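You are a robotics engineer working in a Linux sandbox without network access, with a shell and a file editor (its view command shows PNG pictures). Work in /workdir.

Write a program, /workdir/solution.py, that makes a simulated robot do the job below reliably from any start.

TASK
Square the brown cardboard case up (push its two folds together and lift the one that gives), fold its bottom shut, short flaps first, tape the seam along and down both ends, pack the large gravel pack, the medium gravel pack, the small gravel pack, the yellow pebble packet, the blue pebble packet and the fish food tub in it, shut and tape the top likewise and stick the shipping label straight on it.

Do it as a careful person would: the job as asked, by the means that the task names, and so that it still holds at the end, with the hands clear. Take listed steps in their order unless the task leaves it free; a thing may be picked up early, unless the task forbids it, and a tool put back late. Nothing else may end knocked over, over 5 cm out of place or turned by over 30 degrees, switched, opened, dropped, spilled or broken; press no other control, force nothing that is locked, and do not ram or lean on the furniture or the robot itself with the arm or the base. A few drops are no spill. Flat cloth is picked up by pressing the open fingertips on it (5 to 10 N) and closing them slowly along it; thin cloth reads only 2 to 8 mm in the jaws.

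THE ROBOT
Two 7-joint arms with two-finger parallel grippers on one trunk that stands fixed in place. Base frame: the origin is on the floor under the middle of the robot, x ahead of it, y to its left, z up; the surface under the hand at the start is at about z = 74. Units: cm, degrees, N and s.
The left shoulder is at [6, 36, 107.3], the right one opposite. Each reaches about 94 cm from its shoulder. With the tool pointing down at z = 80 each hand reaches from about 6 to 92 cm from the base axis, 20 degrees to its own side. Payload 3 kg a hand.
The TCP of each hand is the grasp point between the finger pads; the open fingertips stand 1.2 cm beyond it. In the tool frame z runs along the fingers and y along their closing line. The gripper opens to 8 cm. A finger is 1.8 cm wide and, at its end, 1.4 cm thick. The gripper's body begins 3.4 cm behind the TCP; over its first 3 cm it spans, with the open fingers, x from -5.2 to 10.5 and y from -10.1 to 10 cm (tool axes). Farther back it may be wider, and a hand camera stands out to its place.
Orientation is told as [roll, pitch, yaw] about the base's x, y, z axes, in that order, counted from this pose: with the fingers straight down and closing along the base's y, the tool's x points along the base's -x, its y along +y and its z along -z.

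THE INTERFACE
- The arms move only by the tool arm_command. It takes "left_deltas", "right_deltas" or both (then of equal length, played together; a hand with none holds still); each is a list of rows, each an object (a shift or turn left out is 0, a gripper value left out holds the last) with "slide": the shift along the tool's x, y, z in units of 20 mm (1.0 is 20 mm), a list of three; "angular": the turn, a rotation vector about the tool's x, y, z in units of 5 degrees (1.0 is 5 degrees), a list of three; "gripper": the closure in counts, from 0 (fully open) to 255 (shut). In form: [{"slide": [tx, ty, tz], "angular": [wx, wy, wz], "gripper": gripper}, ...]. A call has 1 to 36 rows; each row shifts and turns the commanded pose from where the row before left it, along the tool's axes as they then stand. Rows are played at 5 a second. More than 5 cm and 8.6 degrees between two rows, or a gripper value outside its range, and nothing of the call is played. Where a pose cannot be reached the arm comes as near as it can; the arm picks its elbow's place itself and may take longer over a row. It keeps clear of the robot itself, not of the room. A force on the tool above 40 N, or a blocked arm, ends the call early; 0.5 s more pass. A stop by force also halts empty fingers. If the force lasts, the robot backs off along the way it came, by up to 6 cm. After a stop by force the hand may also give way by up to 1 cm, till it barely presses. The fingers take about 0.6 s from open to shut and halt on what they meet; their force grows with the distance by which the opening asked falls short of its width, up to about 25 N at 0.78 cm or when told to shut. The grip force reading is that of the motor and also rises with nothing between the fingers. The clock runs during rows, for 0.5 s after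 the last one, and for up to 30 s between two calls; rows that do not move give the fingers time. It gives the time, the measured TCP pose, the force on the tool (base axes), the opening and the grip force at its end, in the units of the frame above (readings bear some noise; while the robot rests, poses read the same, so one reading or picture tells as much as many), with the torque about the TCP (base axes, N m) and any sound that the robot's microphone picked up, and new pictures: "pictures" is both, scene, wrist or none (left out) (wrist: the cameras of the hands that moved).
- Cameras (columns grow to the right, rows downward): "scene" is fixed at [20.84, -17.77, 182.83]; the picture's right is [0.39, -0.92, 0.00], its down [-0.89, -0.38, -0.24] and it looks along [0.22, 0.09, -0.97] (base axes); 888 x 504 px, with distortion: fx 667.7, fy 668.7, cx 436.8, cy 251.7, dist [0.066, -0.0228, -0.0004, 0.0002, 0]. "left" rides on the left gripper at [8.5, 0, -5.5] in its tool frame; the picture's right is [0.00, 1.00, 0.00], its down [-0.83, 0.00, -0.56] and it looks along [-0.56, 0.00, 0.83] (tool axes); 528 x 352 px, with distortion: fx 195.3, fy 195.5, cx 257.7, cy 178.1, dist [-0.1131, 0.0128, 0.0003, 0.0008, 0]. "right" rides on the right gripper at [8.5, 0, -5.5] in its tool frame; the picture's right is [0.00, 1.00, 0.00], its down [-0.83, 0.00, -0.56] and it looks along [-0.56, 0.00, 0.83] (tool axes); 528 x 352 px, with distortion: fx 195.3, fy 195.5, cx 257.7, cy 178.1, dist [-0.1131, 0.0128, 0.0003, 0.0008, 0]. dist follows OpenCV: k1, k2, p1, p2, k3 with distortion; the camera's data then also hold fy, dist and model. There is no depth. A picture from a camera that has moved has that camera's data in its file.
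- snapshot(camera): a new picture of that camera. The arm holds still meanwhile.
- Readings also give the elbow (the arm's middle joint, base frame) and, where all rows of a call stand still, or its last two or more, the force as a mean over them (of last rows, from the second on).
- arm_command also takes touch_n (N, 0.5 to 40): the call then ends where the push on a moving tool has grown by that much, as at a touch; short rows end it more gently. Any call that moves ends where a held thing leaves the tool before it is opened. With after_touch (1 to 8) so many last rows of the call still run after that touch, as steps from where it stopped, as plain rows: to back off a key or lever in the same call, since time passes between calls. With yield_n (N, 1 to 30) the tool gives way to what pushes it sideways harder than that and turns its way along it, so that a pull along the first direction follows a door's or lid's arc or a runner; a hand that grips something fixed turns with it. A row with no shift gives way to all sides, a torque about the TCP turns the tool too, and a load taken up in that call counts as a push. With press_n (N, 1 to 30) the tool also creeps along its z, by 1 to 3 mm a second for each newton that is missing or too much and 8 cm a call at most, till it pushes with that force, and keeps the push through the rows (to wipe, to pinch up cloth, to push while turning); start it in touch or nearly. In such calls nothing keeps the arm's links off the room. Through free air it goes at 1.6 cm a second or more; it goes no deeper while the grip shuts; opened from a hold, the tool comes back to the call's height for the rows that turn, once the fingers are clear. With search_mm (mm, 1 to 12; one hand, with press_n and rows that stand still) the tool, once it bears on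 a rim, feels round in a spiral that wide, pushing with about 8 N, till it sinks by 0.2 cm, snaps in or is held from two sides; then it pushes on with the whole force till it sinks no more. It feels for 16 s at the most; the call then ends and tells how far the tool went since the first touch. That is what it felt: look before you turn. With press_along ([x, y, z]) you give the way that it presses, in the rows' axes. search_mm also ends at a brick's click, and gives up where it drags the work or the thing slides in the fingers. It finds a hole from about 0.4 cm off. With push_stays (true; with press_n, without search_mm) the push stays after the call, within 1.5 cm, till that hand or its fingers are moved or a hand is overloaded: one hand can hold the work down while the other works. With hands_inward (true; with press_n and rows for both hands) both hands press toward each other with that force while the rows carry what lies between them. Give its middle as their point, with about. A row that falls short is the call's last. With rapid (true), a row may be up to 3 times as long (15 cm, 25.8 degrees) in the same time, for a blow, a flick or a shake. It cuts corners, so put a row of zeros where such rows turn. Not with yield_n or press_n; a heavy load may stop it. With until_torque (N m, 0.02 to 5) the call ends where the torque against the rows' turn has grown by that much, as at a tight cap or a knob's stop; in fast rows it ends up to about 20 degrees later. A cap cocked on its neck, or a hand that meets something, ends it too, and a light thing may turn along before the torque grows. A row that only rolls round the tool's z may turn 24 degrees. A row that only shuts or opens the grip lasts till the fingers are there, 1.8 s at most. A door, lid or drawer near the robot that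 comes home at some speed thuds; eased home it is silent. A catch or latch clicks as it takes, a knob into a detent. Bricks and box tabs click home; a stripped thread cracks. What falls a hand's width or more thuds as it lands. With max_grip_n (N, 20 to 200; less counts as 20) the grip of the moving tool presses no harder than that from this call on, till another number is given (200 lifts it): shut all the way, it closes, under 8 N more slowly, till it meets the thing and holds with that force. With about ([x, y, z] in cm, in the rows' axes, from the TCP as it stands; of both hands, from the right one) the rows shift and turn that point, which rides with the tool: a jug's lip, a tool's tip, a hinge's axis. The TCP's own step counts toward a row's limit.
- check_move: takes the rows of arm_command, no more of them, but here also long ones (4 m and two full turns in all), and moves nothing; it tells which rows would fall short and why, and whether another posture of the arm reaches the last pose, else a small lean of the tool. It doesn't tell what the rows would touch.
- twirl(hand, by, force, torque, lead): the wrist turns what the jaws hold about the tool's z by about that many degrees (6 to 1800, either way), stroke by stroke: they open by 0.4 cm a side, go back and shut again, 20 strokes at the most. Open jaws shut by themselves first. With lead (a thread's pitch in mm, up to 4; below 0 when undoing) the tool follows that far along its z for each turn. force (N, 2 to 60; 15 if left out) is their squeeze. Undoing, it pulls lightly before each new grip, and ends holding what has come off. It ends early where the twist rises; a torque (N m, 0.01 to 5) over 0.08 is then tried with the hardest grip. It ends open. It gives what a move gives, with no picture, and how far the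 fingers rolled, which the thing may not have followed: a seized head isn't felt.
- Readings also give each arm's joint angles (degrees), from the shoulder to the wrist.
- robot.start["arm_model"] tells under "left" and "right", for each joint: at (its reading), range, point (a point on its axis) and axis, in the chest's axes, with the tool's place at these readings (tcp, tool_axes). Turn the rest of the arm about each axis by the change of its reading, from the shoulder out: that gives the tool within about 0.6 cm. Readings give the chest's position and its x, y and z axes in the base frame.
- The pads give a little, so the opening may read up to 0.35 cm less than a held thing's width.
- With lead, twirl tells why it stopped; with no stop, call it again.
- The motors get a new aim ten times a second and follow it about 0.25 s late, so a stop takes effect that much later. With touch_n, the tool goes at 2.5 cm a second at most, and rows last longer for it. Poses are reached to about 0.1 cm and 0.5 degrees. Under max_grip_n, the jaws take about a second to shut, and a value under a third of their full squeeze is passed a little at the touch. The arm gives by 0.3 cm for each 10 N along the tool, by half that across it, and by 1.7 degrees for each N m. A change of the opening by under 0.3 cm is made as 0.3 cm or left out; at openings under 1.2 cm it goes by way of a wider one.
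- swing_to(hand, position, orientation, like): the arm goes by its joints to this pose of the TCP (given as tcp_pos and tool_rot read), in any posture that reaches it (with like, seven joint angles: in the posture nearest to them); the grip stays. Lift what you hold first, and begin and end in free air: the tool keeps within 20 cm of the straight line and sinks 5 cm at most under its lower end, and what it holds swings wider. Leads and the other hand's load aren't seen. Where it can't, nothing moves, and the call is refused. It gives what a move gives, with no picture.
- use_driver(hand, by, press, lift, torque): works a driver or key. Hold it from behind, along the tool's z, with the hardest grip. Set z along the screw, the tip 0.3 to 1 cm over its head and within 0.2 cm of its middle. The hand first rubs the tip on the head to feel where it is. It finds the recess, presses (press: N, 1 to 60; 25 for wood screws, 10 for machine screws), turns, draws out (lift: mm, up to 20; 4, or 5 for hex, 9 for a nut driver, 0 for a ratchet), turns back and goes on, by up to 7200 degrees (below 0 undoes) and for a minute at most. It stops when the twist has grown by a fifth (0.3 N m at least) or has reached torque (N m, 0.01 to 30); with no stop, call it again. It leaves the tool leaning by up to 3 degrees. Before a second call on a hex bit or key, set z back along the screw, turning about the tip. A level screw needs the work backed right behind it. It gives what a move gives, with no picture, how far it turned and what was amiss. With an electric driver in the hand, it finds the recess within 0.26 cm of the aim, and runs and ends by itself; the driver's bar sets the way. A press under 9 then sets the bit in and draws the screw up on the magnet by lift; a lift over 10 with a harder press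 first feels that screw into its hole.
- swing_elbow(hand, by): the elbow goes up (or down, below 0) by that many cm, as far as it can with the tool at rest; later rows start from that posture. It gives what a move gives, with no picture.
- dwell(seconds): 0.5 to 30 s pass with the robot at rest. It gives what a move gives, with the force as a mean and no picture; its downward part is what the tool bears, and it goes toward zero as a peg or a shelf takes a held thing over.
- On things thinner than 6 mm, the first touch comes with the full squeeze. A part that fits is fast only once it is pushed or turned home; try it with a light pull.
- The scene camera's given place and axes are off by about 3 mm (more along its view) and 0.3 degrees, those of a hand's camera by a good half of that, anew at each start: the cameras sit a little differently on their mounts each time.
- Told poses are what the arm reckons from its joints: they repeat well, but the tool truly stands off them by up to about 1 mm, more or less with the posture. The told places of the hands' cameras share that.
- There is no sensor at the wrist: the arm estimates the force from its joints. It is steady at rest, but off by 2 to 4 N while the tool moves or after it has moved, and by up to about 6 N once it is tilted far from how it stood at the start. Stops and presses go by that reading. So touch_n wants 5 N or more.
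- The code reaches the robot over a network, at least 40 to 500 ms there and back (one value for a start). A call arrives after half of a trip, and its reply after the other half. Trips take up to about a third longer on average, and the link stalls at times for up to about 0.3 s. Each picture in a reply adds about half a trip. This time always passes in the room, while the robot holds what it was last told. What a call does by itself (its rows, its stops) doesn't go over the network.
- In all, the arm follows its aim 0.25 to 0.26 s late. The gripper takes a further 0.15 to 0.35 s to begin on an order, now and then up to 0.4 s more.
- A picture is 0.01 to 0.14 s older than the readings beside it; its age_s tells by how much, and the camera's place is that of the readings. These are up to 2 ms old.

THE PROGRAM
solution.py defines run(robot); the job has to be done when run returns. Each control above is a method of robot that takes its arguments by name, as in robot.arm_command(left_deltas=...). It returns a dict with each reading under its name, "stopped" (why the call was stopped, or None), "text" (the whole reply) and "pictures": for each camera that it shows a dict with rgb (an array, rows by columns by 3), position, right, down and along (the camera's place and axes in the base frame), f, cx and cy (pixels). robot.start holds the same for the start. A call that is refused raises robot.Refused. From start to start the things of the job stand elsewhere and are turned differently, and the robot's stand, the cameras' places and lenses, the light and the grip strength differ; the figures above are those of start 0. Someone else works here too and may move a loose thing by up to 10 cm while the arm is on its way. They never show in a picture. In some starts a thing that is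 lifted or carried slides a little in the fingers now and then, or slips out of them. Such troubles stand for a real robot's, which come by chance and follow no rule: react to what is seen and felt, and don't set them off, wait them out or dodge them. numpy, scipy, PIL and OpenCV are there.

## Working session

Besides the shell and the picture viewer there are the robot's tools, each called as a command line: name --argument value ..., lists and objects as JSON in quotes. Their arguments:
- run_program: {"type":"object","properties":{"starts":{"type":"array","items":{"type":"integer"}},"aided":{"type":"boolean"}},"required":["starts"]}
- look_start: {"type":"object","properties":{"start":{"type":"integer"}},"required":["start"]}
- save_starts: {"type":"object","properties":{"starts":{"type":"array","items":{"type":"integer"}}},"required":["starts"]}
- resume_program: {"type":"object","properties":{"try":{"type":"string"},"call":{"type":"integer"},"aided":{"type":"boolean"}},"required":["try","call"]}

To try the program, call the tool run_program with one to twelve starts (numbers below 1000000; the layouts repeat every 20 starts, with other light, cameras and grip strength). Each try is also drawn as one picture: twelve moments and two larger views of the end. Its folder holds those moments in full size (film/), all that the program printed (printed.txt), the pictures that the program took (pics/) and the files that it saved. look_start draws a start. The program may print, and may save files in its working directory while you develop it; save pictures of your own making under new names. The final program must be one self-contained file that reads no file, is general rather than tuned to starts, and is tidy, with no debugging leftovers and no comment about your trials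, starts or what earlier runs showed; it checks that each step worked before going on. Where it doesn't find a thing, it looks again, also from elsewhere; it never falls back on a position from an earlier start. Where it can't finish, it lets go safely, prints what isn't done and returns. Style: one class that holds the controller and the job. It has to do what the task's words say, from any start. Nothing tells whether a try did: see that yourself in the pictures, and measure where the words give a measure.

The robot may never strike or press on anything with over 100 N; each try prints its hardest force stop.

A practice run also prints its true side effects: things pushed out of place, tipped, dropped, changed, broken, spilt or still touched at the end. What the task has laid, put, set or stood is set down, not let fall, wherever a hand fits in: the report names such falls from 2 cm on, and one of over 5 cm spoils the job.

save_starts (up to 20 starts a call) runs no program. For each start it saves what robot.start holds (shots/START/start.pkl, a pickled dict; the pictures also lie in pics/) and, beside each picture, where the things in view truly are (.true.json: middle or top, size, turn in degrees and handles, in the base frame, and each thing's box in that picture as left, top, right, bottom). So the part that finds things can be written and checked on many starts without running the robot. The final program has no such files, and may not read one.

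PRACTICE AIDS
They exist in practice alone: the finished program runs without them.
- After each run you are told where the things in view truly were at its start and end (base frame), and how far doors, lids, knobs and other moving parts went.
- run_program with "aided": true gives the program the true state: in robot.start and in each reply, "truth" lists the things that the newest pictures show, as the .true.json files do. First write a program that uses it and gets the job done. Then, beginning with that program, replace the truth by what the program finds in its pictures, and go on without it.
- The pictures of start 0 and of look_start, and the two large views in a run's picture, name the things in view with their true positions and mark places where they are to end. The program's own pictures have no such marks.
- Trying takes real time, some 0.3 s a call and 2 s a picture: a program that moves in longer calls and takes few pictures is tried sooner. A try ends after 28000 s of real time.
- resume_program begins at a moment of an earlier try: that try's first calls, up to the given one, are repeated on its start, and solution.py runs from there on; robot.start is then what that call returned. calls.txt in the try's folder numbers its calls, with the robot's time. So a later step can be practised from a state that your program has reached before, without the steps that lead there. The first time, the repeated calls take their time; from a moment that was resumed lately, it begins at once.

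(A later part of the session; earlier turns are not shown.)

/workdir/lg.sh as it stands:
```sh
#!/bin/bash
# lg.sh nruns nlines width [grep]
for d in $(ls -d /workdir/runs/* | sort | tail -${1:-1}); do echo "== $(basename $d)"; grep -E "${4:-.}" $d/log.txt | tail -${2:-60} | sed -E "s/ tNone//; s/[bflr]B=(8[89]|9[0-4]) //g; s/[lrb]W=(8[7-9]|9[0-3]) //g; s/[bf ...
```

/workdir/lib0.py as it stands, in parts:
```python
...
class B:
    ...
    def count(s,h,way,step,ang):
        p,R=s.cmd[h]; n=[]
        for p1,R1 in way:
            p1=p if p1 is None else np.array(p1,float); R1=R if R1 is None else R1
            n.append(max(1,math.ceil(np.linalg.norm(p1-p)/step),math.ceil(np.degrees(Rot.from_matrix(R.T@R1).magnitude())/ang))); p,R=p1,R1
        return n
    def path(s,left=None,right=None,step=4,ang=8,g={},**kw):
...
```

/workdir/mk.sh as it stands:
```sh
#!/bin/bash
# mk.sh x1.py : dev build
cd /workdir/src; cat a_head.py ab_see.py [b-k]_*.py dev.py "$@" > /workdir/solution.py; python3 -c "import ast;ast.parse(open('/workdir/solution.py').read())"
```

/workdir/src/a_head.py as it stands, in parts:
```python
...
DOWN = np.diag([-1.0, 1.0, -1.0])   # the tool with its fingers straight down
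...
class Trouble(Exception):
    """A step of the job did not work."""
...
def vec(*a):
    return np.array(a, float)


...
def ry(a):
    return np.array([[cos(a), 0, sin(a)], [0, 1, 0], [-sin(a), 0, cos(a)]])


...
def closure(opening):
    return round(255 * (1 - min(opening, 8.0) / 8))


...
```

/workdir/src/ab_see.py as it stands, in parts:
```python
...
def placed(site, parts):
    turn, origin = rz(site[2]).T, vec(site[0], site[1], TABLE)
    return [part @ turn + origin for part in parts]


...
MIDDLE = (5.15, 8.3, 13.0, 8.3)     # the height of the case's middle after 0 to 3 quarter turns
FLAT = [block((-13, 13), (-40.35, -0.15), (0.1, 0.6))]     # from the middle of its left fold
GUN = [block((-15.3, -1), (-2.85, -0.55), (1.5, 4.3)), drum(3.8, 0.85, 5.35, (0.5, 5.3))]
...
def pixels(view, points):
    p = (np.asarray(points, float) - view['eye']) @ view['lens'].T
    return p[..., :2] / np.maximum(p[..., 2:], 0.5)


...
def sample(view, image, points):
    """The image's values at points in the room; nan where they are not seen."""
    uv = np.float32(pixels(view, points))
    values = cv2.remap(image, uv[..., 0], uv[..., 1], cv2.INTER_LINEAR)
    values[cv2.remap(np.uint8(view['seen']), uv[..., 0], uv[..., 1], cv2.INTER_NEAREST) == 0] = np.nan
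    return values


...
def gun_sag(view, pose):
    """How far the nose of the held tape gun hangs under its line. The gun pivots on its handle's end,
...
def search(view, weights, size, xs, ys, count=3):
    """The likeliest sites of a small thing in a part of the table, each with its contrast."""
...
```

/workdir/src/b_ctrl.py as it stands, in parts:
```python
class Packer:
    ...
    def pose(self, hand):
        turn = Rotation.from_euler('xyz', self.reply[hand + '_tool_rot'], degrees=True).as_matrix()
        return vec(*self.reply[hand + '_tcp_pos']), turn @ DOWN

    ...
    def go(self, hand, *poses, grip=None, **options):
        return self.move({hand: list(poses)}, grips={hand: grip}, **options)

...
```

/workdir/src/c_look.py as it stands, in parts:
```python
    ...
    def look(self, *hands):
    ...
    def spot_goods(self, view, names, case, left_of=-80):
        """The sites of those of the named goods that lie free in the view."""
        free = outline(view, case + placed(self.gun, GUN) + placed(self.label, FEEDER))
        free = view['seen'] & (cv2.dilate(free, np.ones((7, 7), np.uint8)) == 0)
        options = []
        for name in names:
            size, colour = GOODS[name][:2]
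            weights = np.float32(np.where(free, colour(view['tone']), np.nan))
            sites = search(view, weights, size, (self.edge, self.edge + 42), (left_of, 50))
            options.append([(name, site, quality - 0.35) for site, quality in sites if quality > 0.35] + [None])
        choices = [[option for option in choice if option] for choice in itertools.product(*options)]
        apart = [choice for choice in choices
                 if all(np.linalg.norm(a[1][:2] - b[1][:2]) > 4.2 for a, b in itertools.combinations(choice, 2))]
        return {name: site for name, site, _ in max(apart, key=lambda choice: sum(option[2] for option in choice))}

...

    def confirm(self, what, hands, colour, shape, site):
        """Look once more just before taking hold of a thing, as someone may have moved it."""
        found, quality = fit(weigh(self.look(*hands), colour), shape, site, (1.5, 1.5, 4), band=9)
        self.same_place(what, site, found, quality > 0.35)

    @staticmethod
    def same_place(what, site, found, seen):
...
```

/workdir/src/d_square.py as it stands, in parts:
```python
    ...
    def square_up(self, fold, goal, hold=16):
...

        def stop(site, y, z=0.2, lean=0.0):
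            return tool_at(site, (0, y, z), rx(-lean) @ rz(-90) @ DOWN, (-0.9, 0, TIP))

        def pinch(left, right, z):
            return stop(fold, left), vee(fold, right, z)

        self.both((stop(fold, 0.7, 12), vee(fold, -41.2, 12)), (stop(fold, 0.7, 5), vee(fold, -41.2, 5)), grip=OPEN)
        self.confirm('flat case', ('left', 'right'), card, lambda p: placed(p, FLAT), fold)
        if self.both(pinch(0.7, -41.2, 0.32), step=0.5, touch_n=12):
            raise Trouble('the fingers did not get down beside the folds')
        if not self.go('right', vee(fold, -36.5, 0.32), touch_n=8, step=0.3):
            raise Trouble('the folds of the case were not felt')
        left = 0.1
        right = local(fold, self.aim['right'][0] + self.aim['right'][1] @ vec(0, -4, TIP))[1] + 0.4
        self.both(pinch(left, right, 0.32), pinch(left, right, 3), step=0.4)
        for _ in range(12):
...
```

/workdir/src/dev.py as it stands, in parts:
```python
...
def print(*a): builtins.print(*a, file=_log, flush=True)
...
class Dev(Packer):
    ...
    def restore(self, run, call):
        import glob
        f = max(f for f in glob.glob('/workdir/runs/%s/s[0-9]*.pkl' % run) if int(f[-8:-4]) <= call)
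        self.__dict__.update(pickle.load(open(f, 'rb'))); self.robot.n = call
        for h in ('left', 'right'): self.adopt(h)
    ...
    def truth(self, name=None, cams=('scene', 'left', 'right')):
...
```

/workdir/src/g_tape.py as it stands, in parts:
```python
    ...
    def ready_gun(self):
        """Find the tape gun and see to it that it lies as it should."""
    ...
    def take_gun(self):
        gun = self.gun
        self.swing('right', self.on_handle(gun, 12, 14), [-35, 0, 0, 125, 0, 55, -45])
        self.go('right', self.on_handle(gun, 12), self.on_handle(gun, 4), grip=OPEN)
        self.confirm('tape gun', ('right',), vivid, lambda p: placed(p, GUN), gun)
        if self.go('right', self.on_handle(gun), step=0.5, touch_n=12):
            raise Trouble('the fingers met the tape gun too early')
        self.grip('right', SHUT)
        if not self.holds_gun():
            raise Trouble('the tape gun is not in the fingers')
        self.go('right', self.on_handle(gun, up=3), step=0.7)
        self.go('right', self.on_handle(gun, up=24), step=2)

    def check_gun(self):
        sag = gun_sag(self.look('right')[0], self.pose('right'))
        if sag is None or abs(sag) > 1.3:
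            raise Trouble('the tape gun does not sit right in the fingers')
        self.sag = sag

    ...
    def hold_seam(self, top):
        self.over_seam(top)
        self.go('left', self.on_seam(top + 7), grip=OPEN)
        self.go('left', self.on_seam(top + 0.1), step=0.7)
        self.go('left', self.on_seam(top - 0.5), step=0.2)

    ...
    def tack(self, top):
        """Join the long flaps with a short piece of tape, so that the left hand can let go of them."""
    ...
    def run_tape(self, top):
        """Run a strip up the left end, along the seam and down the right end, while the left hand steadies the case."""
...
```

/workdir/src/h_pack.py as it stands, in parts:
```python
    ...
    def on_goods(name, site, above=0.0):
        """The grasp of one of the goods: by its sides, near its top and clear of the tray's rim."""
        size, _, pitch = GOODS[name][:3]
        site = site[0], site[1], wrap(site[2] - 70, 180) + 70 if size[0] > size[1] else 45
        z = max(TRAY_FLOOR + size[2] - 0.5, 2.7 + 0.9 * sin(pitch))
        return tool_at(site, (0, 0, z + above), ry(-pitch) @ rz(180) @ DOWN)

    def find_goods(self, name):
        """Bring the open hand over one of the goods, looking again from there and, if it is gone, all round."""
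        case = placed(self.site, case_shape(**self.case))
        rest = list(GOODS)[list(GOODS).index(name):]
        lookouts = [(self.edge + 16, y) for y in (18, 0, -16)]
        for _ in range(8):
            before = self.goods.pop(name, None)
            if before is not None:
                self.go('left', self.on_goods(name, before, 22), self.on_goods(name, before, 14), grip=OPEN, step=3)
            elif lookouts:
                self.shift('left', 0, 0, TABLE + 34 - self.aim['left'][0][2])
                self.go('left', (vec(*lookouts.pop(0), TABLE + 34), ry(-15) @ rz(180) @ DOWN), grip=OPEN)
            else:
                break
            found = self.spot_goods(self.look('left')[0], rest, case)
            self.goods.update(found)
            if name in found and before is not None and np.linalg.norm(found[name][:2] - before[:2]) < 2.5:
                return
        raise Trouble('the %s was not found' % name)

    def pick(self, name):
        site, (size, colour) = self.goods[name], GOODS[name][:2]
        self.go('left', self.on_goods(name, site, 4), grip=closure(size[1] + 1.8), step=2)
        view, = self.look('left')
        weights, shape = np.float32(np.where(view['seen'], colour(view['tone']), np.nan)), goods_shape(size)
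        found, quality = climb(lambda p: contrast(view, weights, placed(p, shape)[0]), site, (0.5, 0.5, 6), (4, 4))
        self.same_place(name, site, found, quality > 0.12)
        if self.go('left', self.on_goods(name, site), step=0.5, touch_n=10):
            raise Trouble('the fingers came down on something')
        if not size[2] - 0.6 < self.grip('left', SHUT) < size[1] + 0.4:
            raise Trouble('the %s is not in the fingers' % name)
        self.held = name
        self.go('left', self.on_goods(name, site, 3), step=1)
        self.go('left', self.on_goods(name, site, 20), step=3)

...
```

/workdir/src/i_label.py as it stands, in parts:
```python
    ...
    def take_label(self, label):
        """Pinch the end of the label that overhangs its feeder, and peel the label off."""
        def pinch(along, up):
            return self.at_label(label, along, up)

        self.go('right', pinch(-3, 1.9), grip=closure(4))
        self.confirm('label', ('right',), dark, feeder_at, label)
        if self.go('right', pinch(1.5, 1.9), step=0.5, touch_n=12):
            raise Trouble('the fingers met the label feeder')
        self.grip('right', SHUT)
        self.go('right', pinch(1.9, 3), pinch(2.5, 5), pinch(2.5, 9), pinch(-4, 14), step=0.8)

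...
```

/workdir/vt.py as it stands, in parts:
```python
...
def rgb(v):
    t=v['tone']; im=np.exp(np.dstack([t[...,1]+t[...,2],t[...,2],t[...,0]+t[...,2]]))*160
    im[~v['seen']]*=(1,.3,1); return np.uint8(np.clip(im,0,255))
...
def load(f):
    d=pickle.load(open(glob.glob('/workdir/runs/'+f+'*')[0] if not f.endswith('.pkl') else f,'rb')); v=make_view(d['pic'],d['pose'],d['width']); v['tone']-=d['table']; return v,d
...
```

```bash
cd /workdir && ls runs | tail -14; cat pv.py; cat tmp/t6.py | head -60; ./lg.sh 4 40 170
```

```text
077_start8
078_start2
078_start6
079_start2
080_start2
081_start2
082_start2
083_start2
084_start2
085_start2
086_start13
086_start15
086_start8
086_start9
#!/usr/bin/env python3
# pv.py cols scale file.pkl|png ... -> tmp/a.png
import sys, pickle, cv2, numpy as np, glob, os
if os.path.exists('tmp/a.png'): os.remove('tmp/a.png')
cols, sc = int(sys.argv[1]), float(sys.argv[2]); ims = []
for pat in sys.argv[3:]:
    for f in sorted(glob.glob(pat)):
        if f.endswith('.pkl'):
            d = pickle.load(open(f, 'rb')); im = (d['pic'] if isinstance(d, dict) else d[0])['rgb'][:, :, ::-1].copy()
        else: im = cv2.imread(f)
        im = cv2.resize(im, None, fx=sc, fy=sc, interpolation=cv2.INTER_CUBIC if sc > 1 else cv2.INTER_AREA)
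        cv2.putText(im, '/'.join(f.split('/')[-2:])[:40], (2, 12), 0, 0.4, (0, 255, 255), 1); ims.append(im)
h, w = max(i.shape[0] for i in ims), max(i.shape[1] for i in ims)
out = np.zeros((h * -(-len(ims) // cols), w * cols, 3), np.uint8)
for k, im in enumerate(ims): out[k // cols * h:k // cols * h + im.shape[0], k % cols * w:k % cols * w + im.shape[1]] = im
cv2.imwrite('tmp/a.png', out)
import sys; sys.path.insert(0,'/workdir')
from vt import *

exec(open('/workdir/src/b_ctrl.py').read()+open('/workdir/src/c_look.py').read())
from multiprocessing import Pool
cv2.setNumThreads(1)
def short(n):
    for a in (' gravel pack',' pebble packet','fish food '): n=n.replace(a,'')
    return n
def one(ff):
    b=Packer.__new__(Packer)
    if isinstance(ff,int):
        V,T=start_views(ff); v=V['left']; T={short(k):t for k,t in T.items()}; b.edge=T['shipping label']['centre'][0]-37.7; b.gun=(60,-70,0); b.label=(70,-50,0); case=[]; lo=-5
    else:
        v,d=load(ff); T=d['truth']; b.edge=d['edge'] or (T['label']['centre'][0]-37.7 if 'label' in T else 24); b.gun=d['gun'] if d['gun'] is not None else (60,-70,0); b.label=d['label'] if d['label'] is not None else (70,-50,0)
        case=placed(d['site'],case_shape(**d['case'])) if d['site'] is not None else []; lo=-80 if case else -5
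    t0=time.time(); g=b.spot_goods(v,list(GOODS),case,lo); im=rgb(v); s=''
    for n in GOODS:
        t=T.get(short(n))
        if n not in g: s+=' | %s -'%short(n)[0]; continue
        site=g[n]; q=0
        draw(im,v,placed(site,goods_shape(GOODS[n][0])))
        e=site-(*t['centre'][:2],t['yaw']) if t else vec(99,99,0); e[2]=wrap(e[2],180)*(n[0]!='f')
        s+=' | %s q%.2f '%(short(n)[0],q)+('%.1f %.0f'%(np.hypot(*e[:2]),abs(e[2])) if np.hypot(*e[:2])<3 else 'XX')
    return str(ff)[14:32] or ff,s,time.time()-t0,im
if __name__=='__main__':
    L=[]
    for f in sys.argv[1:]: L+=list(range(20)) if f=='shots' else sorted(glob.glob('/workdir/runs/'+f))
    R=Pool(4).map(one,L)
    for r in R: print(r[0],r[1],'%.1fs'%r[2])
    cv2.imwrite('tmp/a.png',np.vstack([r[3] for r in R[:3]]))
== 086_start13
survey edge 34.0 (36.8) flat (0.0 0.2 0.6) gun (nan nan nan) label (-0.2 -0.1 0.6) (-0.0 0.0 0.6) (-0.2 0.1 1.0) (-0.3 0.1 0.4) (-0.2 0.1 -0.4) (-0.2 0.1 0.4) (0.0 0.2 -2
c14 flat case(55.5 4.8 -2.1)  err(0.1 0.2 -0.1) q0.63 
c26 flat case(55.7 3.8 -2.3)  err(0.2 0.2 -0.3) q0.64 
c64 case(53.6 -25.8 -0.2 -0.0)  err(0.2 -0.0 -0.2) q0.81 lW=90
c83 case(53.2 -20.9 0.2 1.1)  err(0.3 0.0 0.2) q0.81 lW=89
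c111 case(53.3 -20.8 -1.0 2.8)  err(0.2 0.0 -0.6) q0.76 bB=53 fB=52 rB=91
c119 tape gun(54.9 -57.6 6.3) (0, 0, 2.9) err(nan nan nan) q0.58 
c124 confirm tape gun (0.1 0.5 2.2) q0.30 err (0.4 0.1 0.3)
Trying again, as the tape gun is no longer where it was.
c132 tape gun(54.8 -57.6 6.1) (0, 0, 2.9) err(nan nan nan) q0.58 
c137 confirm tape gun (0.2 0.5 2.1) q0.33 err (0.3 0.1 0.1)
Trying again, as the tape gun is no longer where it was.
c145 tape gun(54.9 -57.6 6.0) (0, 0, 2.9) err(nan nan nan) q0.57 
c150 confirm tape gun (0.1 0.5 2.4) q0.30 err (0.4 0.1 0.0)
Trying again, as the tape gun is no longer where it was.
c158 tape gun(54.9 -57.6 5.9) (0, 0, 2.9) err(nan nan nan) q0.58 
c163 confirm tape gun (0.0 0.5 2.5) q0.30 err (0.4 0.1 -0.1)
Trying again, as the tape gun is no longer where it was.
c171 tape gun(54.9 -57.6 5.9) (0, 0, 2.9) err(nan nan nan) q0.58 
c176 confirm tape gun (0.1 0.5 2.5) q0.34 err (0.4 0.1 -0.1)
Trying again, as the tape gun is no longer where it was.
c184 tape gun(54.9 -57.6 6.1) (0, 0, 2.9) err(nan nan nan) q0.57 
c189 confirm tape gun (0.1 0.5 2.2) q0.32 err (0.4 0.1 0.1)
Trying again, as the tape gun is no longer where it was.
c197 tape gun(54.8 -57.6 6.4) (0, 0, 2.9) err(nan nan nan) q0.58 
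c202 confirm tape gun (0.1 0.4 1.9) q0.32 err (0.3 0.1 0.4)
confirm  flat 0.6/0.69 tape 0.5/0.30 tape 0.5/0.33 tape 0.5/0.30 tape 0.5/0.30 tape 0.5/0.34 tape 0.5/0.32 tape 0.4/0.32
ABORT the tape gun is no longer where it was ['do_bottom:1274', 'seal:1087', 'use_gun:1072', 'retry:536', 'use:1055', 'take_gun:950', 'confirm:624']
  truth abort t=364 rB=91
== 086_start15
survey edge 23.8 (23.8) flat (-0.1 -0.0 -0.1) gun (nan nan nan) label (-0.4 -0.1 -0.4) (-0.0 0.1 1.6) (-0.1 0.0 -0.2) (-0.2 0.1 1.1) (-0.1 0.1 -3.5) (-0.2 0.1 2.5) (0.1 -
c14 flat case(39.3 -12.4 -2.1)  err(-0.1 0.0 -0.1) q0.67 
c51 case(43.2 -34.2 -0.5 -0.6)  err(-0.1 -0.0 -0.0) q0.81 lW=90
c70 case(46.0 -31.1 0.2 1.8)  err(-0.0 -0.1 0.2) q0.82 lW=88
c98 case(45.9 -31.1 -0.7 1.3)  err(-0.1 -0.1 -0.2) q0.77 bB=53 fB=52 rB=92
c106 tape gun(44.4 -71.9 10.0) (0, 0, 2.9) err(nan nan nan) q0.58 
c167 case(46.2 -31.0 0.8 -0.1)  err(-0.1 -0.1 0.1) q0.80 bB=86 rB=92
Tape: 0.0 cm of the seam are bare, and it runs 6.8 and 6.5 cm down the ends.
c186 case(45.9 -31.3 0.3 1.5)  err(-0.2 -0.0 0.3) q0.83 rB=91
c205 case(46.2 -31.2 -0.2 1.7)  err(0.2 -0.1 0.3) q0.72 lW=89
c232 case(46.6 -31.5 0.6 1.8)  err(0.8 -0.3 0.3) q0.51 bT=-51 fT=-69 lT=-61 rT=-62
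c252 large err(0.1 0.1 0.9) in(-1.4 -7.6 3.1) t4
c266 medium err(0.1 0.1 0.5) in(0.2 7.2 2.7) t4
c280 small err(0.1 0.1 0.2) in(0.7 0.2 2.1) t4
c284 confirm yellow pebble packet (-0.4 1.2 0.3) q0.30 err (26.3 3.5 24.7)
pick:1134 L(59.3 16.3 82.2) F(-1 3 6) w6.50 R(29.9 -62.1 116.0) F(1 1 0) lT=-61 rT=-61 c285 TROUBLE stopped in row 2 (left hand): the force on the tool passed its limit a
    q (-2 31 23 117 -22 43 -28) (-14 -42 -25 140 -17 80 -31) []
Trying again, as stopped in row 2 (left hand): the force on the tool passed its limit at 50 N (the readings are from after the stop).
pick:1129 L(59.1 16.1 82.3) F(-1 2 1) w6.50 R(29.9 -62.0 116.0) F(1 1 1) lT=-61 rT=-61 c290 TROUBLE stopped in row 6 (left hand): the force on the tool passed its limit a
    q (0 30 22 118 -25 42 -24) (-14 -42 -25 140 -17 80 -31) []
Trying again, as stopped in row 6 (left hand): the force on the tool passed its limit at 51 N (the readings are from after the stop).
pick:1129 L(59.0 16.0 82.3) F(0 2 0) w6.47 R(29.9 -62.1 116.0) F(0 1 1) lT=-61 rT=-61 c295 TROUBLE stopped in row 6 (left hand): the force on the tool passed its limit at
    q (1 30 21 118 -24 42 -24) (-14 -42 -25 140 -17 80 -31) []
Trying again, as stopped in row 6 (left hand): the force on the tool passed its limit at 56 N (the readings are from after the stop).
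pick:1129 L(59.0 16.3 82.3) F(0 3 1) w6.47 R(29.9 -62.0 116.0) F(1 2 1) bT=-51 lT=-61 rT=-61 c300 TROUBLE stopped in row 6 (left hand): the force on the tool passed its l
    q (1 30 20 118 -23 42 -26) (-14 -42 -25 140 -17 80 -31) []
Trying again, as stopped in row 6 (left hand): the force on the tool passed its limit at 57 N (the readings are from after the stop).
pick:1129 L(59.0 15.9 82.3) F(0 0 0) w6.47 R(29.9 -62.1 116.0) F(1 1 1) lT=-61 rT=-61 c305 TROUBLE stopped in row 6 (left hand): the force on the tool passed its limit at
    q (2 30 20 118 -23 42 -25) (-14 -42 -25 140 -17 80 -31) []
confirm  flat 0.4/0.74 tape 0.5/0.37 larg 0.0/0.47 medi 0.2/0.53 smal 0.0/0.58 yell 1.2/0.30
ABORT stopped in row 6 (left hand): the force on the tool passed its limit at 52 N (the readings are from after the stop) ['do_pack:1284', 'pack:1373', 'pack:1174', 'retr
  truth abort t=628 lT=-61 rT=-61
== 086_start8
survey edge 43.8 (43.8) flat (0.0 0.1 0.4) gun (nan nan nan) label (-0.1 -0.2 4.2) (-0.2 -0.1 0.1) (-0.2 -0.1 0.1) (-0.2 -0.2 0.5) (-0.1 0.1 -3.6) (-0.1 -0.0 -0.8) (0.3 0
c14 flat case(64.2 2.1 -0.1)  err(0.2 0.1 -0.1) q0.51 
c54 case(55.1 -25.9 0.5 1.2)  err(0.1 -0.3 0.7) q0.74 lW=90
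c73 case(53.0 -21.2 -0.7 0.5)  err(0.0 -0.2 -0.9) q0.79 lW=90
c101 case(53.0 -21.4 -2.2 2.9)  err(0.0 -0.1 -1.1) q0.78 bB=53 fB=52 rB=92
c109 tape gun(64.7 -56.9 9.6) (0, 0, 2.9) err(nan nan nan) q0.54 
c114 confirm tape gun (-0.1 0.6 2.1) q0.29 err (0.7 0.1 -0.4)
Trying again, as the tape gun is no longer where it was.
c122 tape gun(64.6 -57.0 9.6) (0, 0, 2.9) err(nan nan nan) q0.54 
c127 confirm tape gun (0.2 0.6 1.8) q0.30 err (0.6 0.0 -0.4)
Trying again, as the tape gun is no longer where it was.
c135 tape gun(64.6 -57.0 9.9) (0, 0, 2.9) err(nan nan nan) q0.54 
c140 confirm tape gun (-0.0 0.6 1.8) q0.28 err (0.6 0.0 -0.1)
Trying again, as the tape gun is no longer where it was.
c148 tape gun(64.6 -56.9 9.4) (0, 0, 2.9) err(nan nan nan) q0.54 
c153 confirm tape gun (-0.2 0.5 2.4) q0.26 err (0.6 0.1 -0.6)
Trying again, as the tape gun is no longer where it was.
c161 tape gun(64.6 -57.0 9.4) (0, 0, 2.9) err(nan nan nan) q0.53 
c166 confirm tape gun (-0.1 0.5 2.1) q0.31 err (0.6 0.0 -0.6)
Trying again, as the tape gun is no longer where it was.
c174 tape gun(64.8 -56.8 9.8) (0, 0, 2.9) err(nan nan nan) q0.53 
c179 confirm tape gun (-0.2 0.4 1.6) q0.31 err (0.8 0.2 -0.2)
Trying again, as the tape gun is no longer where it was.
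c187 tape gun(64.6 -57.0 9.3) (0, 0, 2.9) err(nan nan nan) q0.54 
c192 confirm tape gun (-0.2 0.6 2.2) q0.32 err (0.6 0.0 -0.7)
confirm  flat 0.4/0.67 tape 0.6/0.29 tape 0.6/0.30 tape 0.6/0.28 tape 0.6/0.26 tape 0.5/0.31 tape 0.5/0.31 tape 0.6/0.32
ABORT the tape gun is no longer where it was ['do_bottom:1274', 'seal:1087', 'use_gun:1072', 'retry:536', 'use:1055', 'take_gun:950', 'confirm:624']
  truth abort t=408 rB=92
== 086_start9
survey edge 43.8 (43.8) flat (0.1 -0.1 -0.2) gun (nan nan nan) label (-0.5 -0.6 3.3) (-0.1 -0.1 2.0) (-0.2 -0.1 -1.0) (-0.1 -0.1 0.6) (-0.1 -0.0 -1.2) (-0.1 -0.0 0.5) (0.
c14 flat case(62.6 2.6 0.4)  err(0.2 -0.1 -0.6) q0.66 
c26 flat case(62.6 1.0 0.6)  err(0.1 -0.2 -0.4) q0.65 
c66 case(55.3 -25.7 -0.1 -2.6)  err(0.1 -0.2 -0.1) q0.82 lW=92
c85 case(52.9 -21.1 -0.3 0.2)  err(0.1 -0.2 -0.3) q0.85 lW=90
c113 case(52.9 -21.2 -0.9 2.1)  err(0.0 -0.2 0.0) q0.79 bB=53 fB=52 rB=94
c121 tape gun(64.2 -57.2 9.5) (0, 0, 2.9) err(nan nan nan) q0.58 
c199 case(55.2 -19.3 11.2 1.5)  err(0.1 -0.2 -0.2) q0.78 bB=87 rB=94
Tape: 0.0 cm of the seam are bare, and it runs 7.0 and 4.5 cm down the ends.
c206 tape gun(64.3 -57.5 8.7) (0, 0, 2.9) err(0.1 -0.2 -0.3) q0.58 
c211 confirm tape gun (0.1 0.5 1.7) q0.33 err (0.1 -0.2 -0.3)
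Trying again, as the tape gun is no longer where it was.
c219 tape gun(64.4 -57.5 9.1) (0, 0, 2.9) err(0.2 -0.2 0.1) q0.58 
run_tape:1029 L(53.8 -11.9 116.5) F(1 0 0) R(58.8 -42.1 114.1) F(0 -1 -3) w2.20 bB=87 gun(3.3 1.8 0.1)t79 c229 TROUBLE the right hand fell short of its aim
    q (-13 22 65 95 -12 58 -27) (-4 56 -4 27 -3 161 -43) []
Trying again, as the right hand fell short of its aim.
let_go_ri:1076 L(53.8 -11.8 125.5) F(2 0 0) R(58.7 -42.0 114.2) F(0 -1 -2) w2.20 bB=87 gun(3.3 1.7 0.1)t80 c232 TROUBLE the right hand fell short of its aim
    q (-9 22 64 81 -11 71 -26) (-3 56 -6 28 -2 161 -44) []
Trying again, as the right hand fell short of its aim.
let_go_ri:1076 L(53.7 -11.9 134.5) F(2 -1 -1) R(58.5 -42.1 114.6) F(0 -1 -3) w2.20 bB=87 gun(3.3 1.7 0.1)t80 c235 TROUBLE the right hand fell short of its aim
    q (4 28 60 58 -17 88 -24) (-2 56 -8 26 -1 162 -45) []
Trying again, as the right hand fell short of its aim.
recover:1067 L(53.7 -11.8 138.6) F(0 0 0) R(58.5 -42.0 114.6) F(0 -1 -2) w2.20 bB=87 gun(3.2 1.8 0.1)t80 c237 TROUBLE the left hand fell short of its aim
    q (24 38 51 28 -24 104 -25) (-2 56 -8 27 -1 162 -45) []
Trying again, as the left hand fell short of its aim.
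recover:1067 L(53.5 -11.7 139.0) F(0 2 -1) R(58.5 -42.0 114.6) F(0 -1 -2) w2.20 bB=87 gun(3.2 1.7 0.1)t80 c239 TROUBLE the left hand fell short of its aim
    q (25 36 46 28 -20 104 -26) (-2 56 -8 27 -1 162 -45) []
Trying again, as the left hand fell short of its aim.
recover:1067 L(53.4 -11.7 139.1) F(1 1 0) R(58.5 -42.0 114.6) F(0 -1 -2) w2.20 bB=87 gun(3.2 1.8 0.1)t80 c241 TROUBLE the left hand fell short of its aim
    q (28 37 43 25 -18 105 -27) (-2 56 -8 27 -1 162 -45) []
confirm  flat 0.4/0.69 tape 0.4/0.39 tape 0.5/0.33 tape 0.4/0.36
ABORT the left hand fell short of its aim ['do_bottom:1274', 'seal:1090', 'use_gun:1072', 'retry:535', 'recover:1067', 'shift:489', 'go:481']
  truth abort t=467 bB=87 gun(3.2 1.8 0.1)t80
```

View /workdir/start0/pics/000_scene.png

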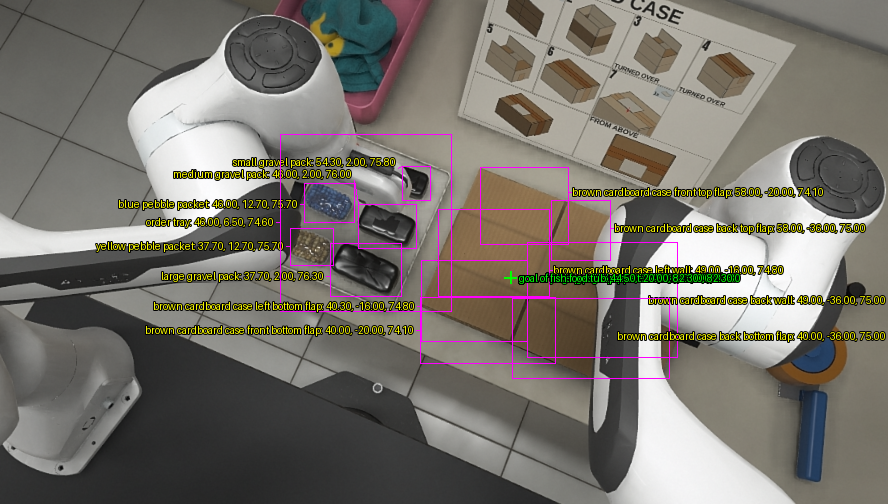

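```bash
cd /workdir && python3 - <<'E'
import re
def sub(f, a, b, n=1):
    s = open(f).read(); assert s.count(a) >= 1, (f, a); open(f, 'w').write(s.replace(a, b) if n == 0 else s.replace(a, b, n))
sub('src/c_look.py', '''    def confirm(self, what, hands, colour, shape, site):''', '''    def confirm(self, what, hands, colour, shape, site, least):''')
sub('src/c_look.py', 'quality > 0.35)\n\n    @static', 'quality > least)\n\n    @static')
sub('src/d_square.py', 'lambda p: placed(p, FLAT), fold)', 'lambda p: placed(p, FLAT), fold, 0.35)')
sub('src/g_tape.py', 'lambda p: placed(p, GUN), gun)', 'lambda p: placed(p, GUN), gun, 0.14)')
sub('src/i_label.py', 'dark, feeder_at, label)', 'dark, feeder_at, label, 0.1)')
sub('src/c_look.py', '''            sites = search(view, weights, size, (self.edge, self.edge + 42), (left_of, 50))
            options.append([(name, site, quality - 0.35) for site, quality in sites if quality > 0.35] + [None])
''', '''            sites = search(view, weights, size, (self.edge, self.edge + 33), (left_of, 50))
            last = self.goods.get(name, vec(np.inf, np.inf))[:2]
            options.append([(name, site, quality - 0.35 + 0.2 * (np.linalg.norm(site[:2] - last) < 2.5))
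                            for site, quality in sites if quality > 0.35] + [None])
''')
sub('src/h_pack.py', '''            before = self.goods.pop(name, None)
            if before is not None:''', '''            before = self.goods.get(name)
            if before is not None:''')
sub('src/h_pack.py', '''            found = self.spot_goods(self.look('left')[0], rest, case)
            self.goods.update(found)
            if name in found and before is not None and np.linalg.norm(found[name][:2] - before[:2]) < 2.5:
                return
''', '''            site = self.spot_goods(self.look('left')[0], rest, case).get(name)
            if site is None:
                self.goods.pop(name, None)
                continue
            self.goods[name] = site
            if before is not None and np.linalg.norm(site[:2] - before[:2]) < 2.5:
                return
''')
sub('src/h_pack.py', '''        self.go('left', self.on_goods(name, site, 4), grip=closure(size[1] + 1.8), step=2)
''', '''        if self.go('left', self.on_goods(name, site, 4), grip=closure(size[1] + 1.8), step=1, touch_n=12):
            raise Trouble('the hand came down on something')
''')
E
cat > src/x16.py <<'E'
def main(b):
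    b.restore('086_start15', 98); b.verbose = True; b.fmt = '%s=%.1f'
    b.truth(None, ('scene',))
    top = MIDDLE[2] + 5.15
    b.hold_seam(top); b.truth(None, ('left',)); b.verbose = False; b.ready_gun(); b.take_gun(); b.truth(None, ('left',)); b.verbose = True
    b.check_gun = lambda: (Packer.check_gun(b), print('sag', b.sag), b.truth(None, ('left',)))
    b.show = ('lW',)
    b.tack(top); b.truth('tacked'); b.run_tape(top); b.truth('taped')
E
./mk.sh x16.py; grep -n "^98\b\|^ *98" runs/086_start15/calls.txt | head -2
```

```text
98:98 219.9 s snapshot
```

resume_program --try "086_start15" --call 98 --aided true

```text
start 15: the program ran to its end; ended at 253 s after 21 calls; force stops 0; side effects: order box back bottom is still touched; order box front bottom is still touched; tape gun is still touched; picture: runs/087_start15/film.png
truly, at the start (base frame, cm): brown cardboard case middle [38.9, -24.4, 74.1], turned -92.0 degrees; large gravel pack middle [32.7, 2.0, 76.3], turned -92.0 degrees; brown cardboard case inside top [34.5, -24.3, 82.3], turned -92.0 degrees; medium gravel pack middle [41.0, 2.0, 76.0], turned -89.0 degrees; small gravel pack middle [49.3, 2.0, 75.8], turned -86.0 degrees; yellow pebble packet middle [32.7, 12.7, 75.7], turned -88.0 degrees; blue pebble packet middle [41.0, 12.7, 75.7], turned -93.0 degrees; fish food tub middle [49.3, 12.7, 76.3], turned -90.0 degrees; shipping label middle [61.5, -55.0, 81.5], turned -90.0 degrees; brown cardboard case back wall middle [38.4, -40.4, 75.0], turned to 178.0 degrees (shut 90.0, open 0.0); brown cardboard case left wall middle [39.1, -20.4, 74.8], turned to 2.0 degrees (shut 90.0, open 0.0); brown cardboard case front top flap middle [48.0, -24.7, 74.1],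 turned to 0.0 degrees (shut 90.0, open 0.0); brown cardboard case back top flap middle [47.4, -40.7, 75.0], turned to 0.0 degrees (shut 90.0, open 0.0); brown cardboard case left top flap middle [47.7, -20.7, 74.8], turned to 0.0 degrees (shut 90.0, open 0.0); teal t-shirt middle [71.1, 22.9, 77.4], its own corners (two of the hem, then the upper outer ends) [[72.3, 19.7, 75.2], [73.0, 22.3, 74.5], [79.8, 28.8, 74.5], [61.2, 20.2, 74.6]], the middle of its top edge [69.5, 27.3, 74.6], 21% lying open; brown cardboard case front bottom flap middle [29.9, -24.1, 74.1], turned to 0.0 degrees (shut 90.0, open 0.0)
truly, at the end (base frame, cm): brown cardboard case middle [37.8, -30.8, 87.0], turned -90.0 degrees; large gravel pack middle [32.7, 2.0, 76.3], turned -92.0 degrees; brown cardboard case inside top [45.9, -30.9, 91.5], turned -90.0 degrees; medium gravel pack middle [41.0, 2.0, 76.0], turned -89.0 degrees; yellow pebble packet middle [32.7, 12.7, 75.7], turned -88.0 degrees; blue pebble packet middle [41.0, 12.7, 75.7], turned -93.0 degrees; shipping label middle [61.5, -55.0, 81.5], turned -90.0 degrees; brown cardboard case left bottom flap middle [46.0, -22.9, 91.7], turned to 90.4 degrees (shut 90.0, open 0.0); blue tape gun middle [45.1, -50.9, 112.8], turned 85.0 degrees; brown cardboard case left wall middle [46.1, -18.8, 87.0], turned to 89.2 degrees (shut 90.0, open 0.0); brown cardboard case front bottom flap middle [41.8, -30.9, 92.1], turned to 89.8 degrees (shut 90.0, open 0.0); brown cardboard case back bottom flap middle [50.0, -31.1, 92.1], turned to 89.6 degrees (shut 90.0, open 0.0); brown cardboard case back wall middle [54.1, -31.2, 87.0], turned to 90.8 degrees (shut 90.0, open 0.0); brown cardboard case right bottom flap middle [45.9, -39.1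, 91.5], turned to 92.3 degrees (shut 90.0, open 0.0); brown cardboard case left top flap middle [46.1, -18.8, 78.3], turned to -0.0 degrees (shut 90.0, open 0.0); brown cardboard case front top flap middle [37.9, -30.8, 78.0], turned to 1.1 degrees (shut 90.0, open 0.0)
truly, parts that move: brown cardboard case back wall turns from 90 (shut) to 0 (open) degrees: 178 at the start, 46.6 to 178 on the way, 90.8 at the end; brown cardboard case left wall turns from 90 (shut) to 0 (open) degrees: 2 at the start, 2 to 133.4 on the way, 89.2 at the end; brown cardboard case front top flap turns from 90 (shut) to 0 (open) degrees: 0 at the start, 0 to 2.1 on the way, 1.1 at the end; brown cardboard case back top flap turns from 90 (shut) to 0 (open) degrees: 0 at the start, -0.3 to 1.4 on the way, 1.1 at the end; brown cardboard case left top flap turns from 90 (shut) to 0 (open) degrees: 0 at the start, 0 to 0 on the way, -0 at the end; brown cardboard case front bottom flap turns from 90 (shut) to 0 (open) degrees: 0 at the start, 0 to 89.8 on the way, 89.8 at the end; brown cardboard case back bottom flap turns from 90 (shut) to 0 (open) degrees: 0 at the start, 0 to 90.4 on the way, 89.6 at the end; brown cardboard case left bottom flap turns from 90 (shut) to 0 (open) degrees: 0 at the start, 0 to 148.3 on the way, 90.4 at the end
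```

```bash
cd /workdir && cat runs/$(ls runs | sort | tail -1)/log.txt | cut -c1-190
```

```text
  truth None t=220 bB=53.0 fB=51.9 lB=90.4 lW=89.2 rB=92.3
over_seam:983 L(45.9 -23.5 107.7) F(0 1 0) bB=53.0 fB=51.9 lB=90.4 lW=89.2 rB=92.3 
hold_seam:987 L(45.9 -23.6 100.6) F(-1 1 -1) bB=53.0 fB=51.9 lB=90.4 lW=89.2 rB=92.3 
hold_seam:988 L(46.0 -23.6 94.1) F(-1 0 8) bB=82.6 bT=1.1 fB=82.4 fT=0.8 lB=90.4 lW=89.2 rB=92.3 
hold_seam:989 L(46.0 -23.6 93.6) F(0 0 8) w7.84 bB=88.9 bT=1.1 fB=89.0 fT=0.8 lB=90.4 lW=89.2 rB=92.3 
  truth None t=230 bB=88.9 fB=89.0 lB=90.4 lW=89.2 rB=92.3
c108 tape gun(44.3 -71.9 10.1) (0, 0, 2.9) err(nan nan nan) q0.60 
  truth None t=249 bB=89.7 fB=89.8 lB=90.4 lW=89.2 rB=92.3 gun(3.4 1.7 0.0)t2
confirm  tape 0.4/0.37
^^^^^^^^^^
  File "solution.py", line 1363, in move
    self.note(ways, 'touch' if r else ''); return r
    ~~~~~~~~~^^^^^^^^^^^^^^^^^^^^^^^^^^^^
  File "solution.py", line 1355, in note
    print(self.where(), *['%s%s F%s' % (h[0].upper(), f1(o[h + '_tcp_pos']), f0(o[h + '_contact_force'])) + (' w%.2f' % o[h + '_width'] if 0.05 < o[h + '_width'] < 7.9 else '') for h in hand
                                                                                                                                                                                              
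  File "solution.py", line 1345, in state
    if k in T: s += ' %s%s y%.0f t%s' % (k, f1(T[k].get('centre') or T[k]['top']), T[k]['yaw'], T[k].get('tilt'))
                                                                                   ~~~~^^^^^^^
KeyError: 'yaw'
```

```bash
cd /workdir && sed -i "s/T\[k\]\['yaw'\], T\[k\].get('tilt'))/T[k].get('yaw', 0), T[k].get('tilt'))/" src/dev.py && sed -i "s/b.show = ('lW',)/b.show = ('inside',)/" src/x16.py && ./mk.sh x16.py
```

```text
(no output)
```

resume_program --try "086_start15" --call 98 --aided true

```text
start 15: the program ran to its end; ended at 254 s after 25 calls; force stops 0; side effects: order box back bottom is still touched; order box front bottom is still touched; tape gun is still touched; picture: runs/088_start15/film.png
truly, at the start (base frame, cm): brown cardboard case middle [38.9, -24.4, 74.1], turned -92.0 degrees; large gravel pack middle [32.7, 2.0, 76.3], turned -92.0 degrees; brown cardboard case inside top [34.5, -24.3, 82.3], turned -92.0 degrees; medium gravel pack middle [41.0, 2.0, 76.0], turned -89.0 degrees; small gravel pack middle [49.3, 2.0, 75.8], turned -86.0 degrees; yellow pebble packet middle [32.7, 12.7, 75.7], turned -88.0 degrees; blue pebble packet middle [41.0, 12.7, 75.7], turned -93.0 degrees; fish food tub middle [49.3, 12.7, 76.3], turned -90.0 degrees; shipping label middle [61.5, -55.0, 81.5], turned -90.0 degrees; brown cardboard case back wall middle [38.4, -40.4, 75.0], turned to 178.0 degrees (shut 90.0, open 0.0); brown cardboard case left wall middle [39.1, -20.4, 74.8], turned to 2.0 degrees (shut 90.0, open 0.0); brown cardboard case front top flap middle [48.0, -24.7, 74.1], turned to 0.0 degrees (shut 90.0, open 0.0); brown cardboard case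 back top flap middle [47.4, -40.7, 75.0], turned to 0.0 degrees (shut 90.0, open 0.0); brown cardboard case left top flap middle [47.7, -20.7, 74.8], turned to 0.0 degrees (shut 90.0, open 0.0); teal t-shirt middle [71.1, 22.9, 77.4], its own corners (two of the hem, then the upper outer ends) [[72.3, 19.7, 75.2], [73.0, 22.3, 74.5], [79.8, 28.8, 74.5], [61.2, 20.2, 74.6]], the middle of its top edge [69.5, 27.3, 74.6], 21% lying open; brown cardboard case front bottom flap middle [29.9, -24.1, 74.1], turned to 0.0 degrees (shut 90.0, open 0.0)
truly, at the end (base frame, cm): brown cardboard case middle [37.8, -30.8, 87.0], turned -90.0 degrees; large gravel pack middle [32.7, 2.0, 76.3], turned -92.0 degrees; brown cardboard case inside top [45.9, -30.9, 91.5], turned -90.0 degrees; medium gravel pack middle [41.0, 2.0, 76.0], turned -89.0 degrees; yellow pebble packet middle [32.7, 12.7, 75.7], turned -88.0 degrees; blue pebble packet middle [41.0, 12.7, 75.7], turned -93.0 degrees; shipping label middle [61.5, -55.0, 81.5], turned -90.0 degrees; brown cardboard case left bottom flap middle [46.0, -22.9, 91.7], turned to 90.4 degrees (shut 90.0, open 0.0); blue tape gun middle [45.2, -51.0, 112.8], turned 84.0 degrees; brown cardboard case left wall middle [46.0, -18.8, 87.0], turned to 89.2 degrees (shut 90.0, open 0.0); brown cardboard case front bottom flap middle [41.8, -30.9, 92.0], turned to 90.0 degrees (shut 90.0, open 0.0); brown cardboard case back bottom flap middle [50.0, -31.1, 92.0], turned to 89.9 degrees (shut 90.0, open 0.0); brown cardboard case back wall middle [54.1, -31.2, 87.0], turned to 90.8 degrees (shut 90.0, open 0.0); brown cardboard case right bottom flap middle [45.9, -39.1, 91.5], turned to 92.3 degrees (shut 90.0, open 0.0); brown cardboard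 case left top flap middle [46.0, -18.8, 78.3], turned to -0.0 degrees (shut 90.0, open 0.0); brown cardboard case front top flap middle [37.8, -30.8, 78.0], turned to 1.1 degrees (shut 90.0, open 0.0)
truly, parts that move: brown cardboard case back wall turns from 90 (shut) to 0 (open) degrees: 178 at the start, 90.8 to 178 on the way, 90.8 at the end; brown cardboard case left wall turns from 90 (shut) to 0 (open) degrees: 2 at the start, 2 to 89.2 on the way, 89.2 at the end; brown cardboard case front top flap turns from 90 (shut) to 0 (open) degrees: 0 at the start, 0 to 1.2 on the way, 1.1 at the end; brown cardboard case back top flap turns from 90 (shut) to 0 (open) degrees: 0 at the start, 0 to 0 on the way, 0 at the end; brown cardboard case left top flap turns from 90 (shut) to 0 (open) degrees: 0 at the start, 0 to 0 on the way, -0 at the end; brown cardboard case front bottom flap turns from 90 (shut) to 0 (open) degrees: 0 at the start, 0 to 90 on the way, 90 at the end; brown cardboard case left bottom flap turns from 90 (shut) to 0 (open) degrees: 90.4 at the start, 90.4 to 90.4 on the way, 90.4 at the end; brown cardboard case right bottom flap turns from 90 (shut) to 0 (open) degrees: 92.3 at the start, 92.3 to 92.3 on the way, 92.3 at the end
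```

```bash
cd /workdir && tail -n +9 runs/$(ls runs | sort | tail -1)/log.txt | sed -E 's/[bf]T=[0-9.]+ //g; s/[lr]B=[0-9.]+ //g; s/ tNone//' | cut -c1-190
```

```text
tack:1009 R(45.0 -54.2 114.4) F(2 6 -4) w2.21 bB=89.9 fB=90.0 lW=89.2 gun(3.2 1.7 0.2)t87 inside(45.9 -30.9 91.5) y-90 
confirm  tape 0.4/0.37
ABORT the tape gun does not sit right in the fingers ['tack:1010']
  truth abort t=253 bB=89.9 fB=90.0 lW=89.2 gun(3.2 1.7 0.2)t88 inside(45.9 -30.9 91.5) y-90
```

```bash
cd /workdir && ls runs/088_start15 runs/086_start15 | grep -i gun; cat vt.py | head -50; cat > tmp/t12.py <<'E'
import sys; sys.path.insert(0,'/workdir')
from vt import *
ims=[]
for f in sys.argv[1:]:
  for ff in sorted(glob.glob('/workdir/runs/'+f)):
    v,d=load(ff); pose=d['pose']
    dips = np.arange(-8, 24, 0.2)
    arc = np.array([ry(dip) @ vec(13.5, 6.3, -3.8) + vec(-10.3, 0, 1.4) for dip in dips])
    P=(arc @ (pose[1] @ DOWN @ ry(21)).T + pose[0])
    tone = sample(v, v['tone'], P[None])[0]
    print(ff[14:], gun_sag(v,pose), np.round((tone[:,0]-tone[:,1])[::8],1))
    im=rgb(v)
    for u in pixels(v,P)[::4]: cv2.circle(im,(int(u[0]),int(u[1])),1,(0,255,0),-1)
    ims.append(im[:, 100:620])
cv2.imwrite('tmp/a.png',np.hstack(ims[:2]))
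E
python3 tmp/t12.py '088_start15/v*check_gun*' '086_start15/v*check_gun*' '086_start9/v*check_gun*'
```

```text
v13_find_gun_right.pkl
v14_take_gun_right.pkl
v15_check_gun_right.pkl
v16_check_gun_right.pkl
v17_return_gun_right.pkl
v01_find_gun_right.pkl
v02_take_gun_right.pkl
v03_check_gun_right.pkl
import sys,glob,pickle,json,time
exec(open('/workdir/src/a_head.py').read()+open('/workdir/src/ab_see.py').read())
np.set_printoptions(precision=2,suppress=True,linewidth=200)
def start_views(n):
    d=pickle.load(open('/workdir/shots/%d/start.pkl'%n,'rb')); T={}; V={}
    for f in glob.glob('/workdir/shots/%d/pics/*.true.json'%n):
        for t in json.load(open(f))['things']: T[t['name']]=t
    for h in ('left','right'):
        pose=(vec(*d[h+'_tcp_pos']),Rotation.from_euler('xyz',d[h+'_tool_rot'],degrees=True).as_matrix()@DOWN)
        v=make_view(d['pictures'][h],pose,8); v['tone']-=table_tone(v); V[h]=v
    return V,T
def rgb(v):
    t=v['tone']; im=np.exp(np.dstack([t[...,1]+t[...,2],t[...,2],t[...,0]+t[...,2]]))*160
    im[~v['seen']]*=(1,.3,1); return np.uint8(np.clip(im,0,255))
def draw(im,v,shape,c=(0,255,0)):
    parts,holes=shape if isinstance(shape,tuple) else (shape,())
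    cv2.drawContours(im,cv2.findContours(outline(v,parts,holes),cv2.RETR_LIST,cv2.CHAIN_APPROX_NONE)[0],-1,c,1); return im
def load(f):
    d=pickle.load(open(glob.glob('/workdir/runs/'+f+'*')[0] if not f.endswith('.pkl') else f,'rb')); v=make_view(d['pic'],d['pose'],d['width']); v['tone']-=d['table']; return v,d
def unfold(v,site,top,s):
    ys=np.arange(-20,20,0.1); xs=np.arange(-9,9,0.1); X,Y=np.meshgrid(xs,ys,indexing='ij')
    P=np.dstack([X,np.clip(Y,-12.3,12.3),top-np.maximum(abs(Y)-12.3,0)]); t=sample(v,v['tone'],placed(site,[P])[0]); t[:,s*ys<-12.3]=np.nan
    return t
def toim(t):
    t=np.nan_to_num(t,nan=-3); return np.uint8(np.clip(np.exp(np.dstack([t[...,1]+t[...,2],t[...,2],t[...,0]+t[...,2]]))*190,0,255))
088_start15/v03_check_gun_right.pkl -1.540673537811319 [ 0.7  0.6  0.6  0.5  0.3  0.2 -0.1 -0.1 -0.1 -0.1 -0.1 -0.1 -0.1 -0.2 -0.4 -1.4 -1.5 -1.4 -1.4 -1.2]
086_start15/v15_check_gun_right.pkl -0.8669369505563385 [ 0.6  0.6  0.6  0.5  0.4  0.3  0.1 -0.1 -0.1 -0.1 -0.1 -0.1 -0.1 -0.1 -0.2 -0.4 -1.5 -1.4 -1.4 -1.2]
086_start15/v16_check_gun_right.pkl -0.6743281170132243 [ 0.6  0.6  0.6  0.6  0.5  0.3  0.2 -0.1 -0.1 -0.1 -0.1 -0.1 -0.1 -0.1 -0.2 -0.4 -1.4 -1.5 -1.5 -1.5]
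086_start9/v17_check_gun_right.pkl -0.1926827842237356 [ 0.8  0.8  0.8  0.7  0.7  0.4 -0.1 -0.1 -0.1 -0.1 -0.1 -0.1 -0.1 -0.1 -0.2 -0.8 -1.5 -1.5 -1.4 -1.5]
086_start9/v18_check_gun_right.pkl 3.4227616193791374e-15 [ 0.8  0.8  0.8  0.8  0.7  0.5 -0.1 -0.1 -0.1 -0.1 -0.1 -0.1 -0.1 -0.1 -0.2 -0.6 -1.5 -1.5 -1.4 -1.4]
```

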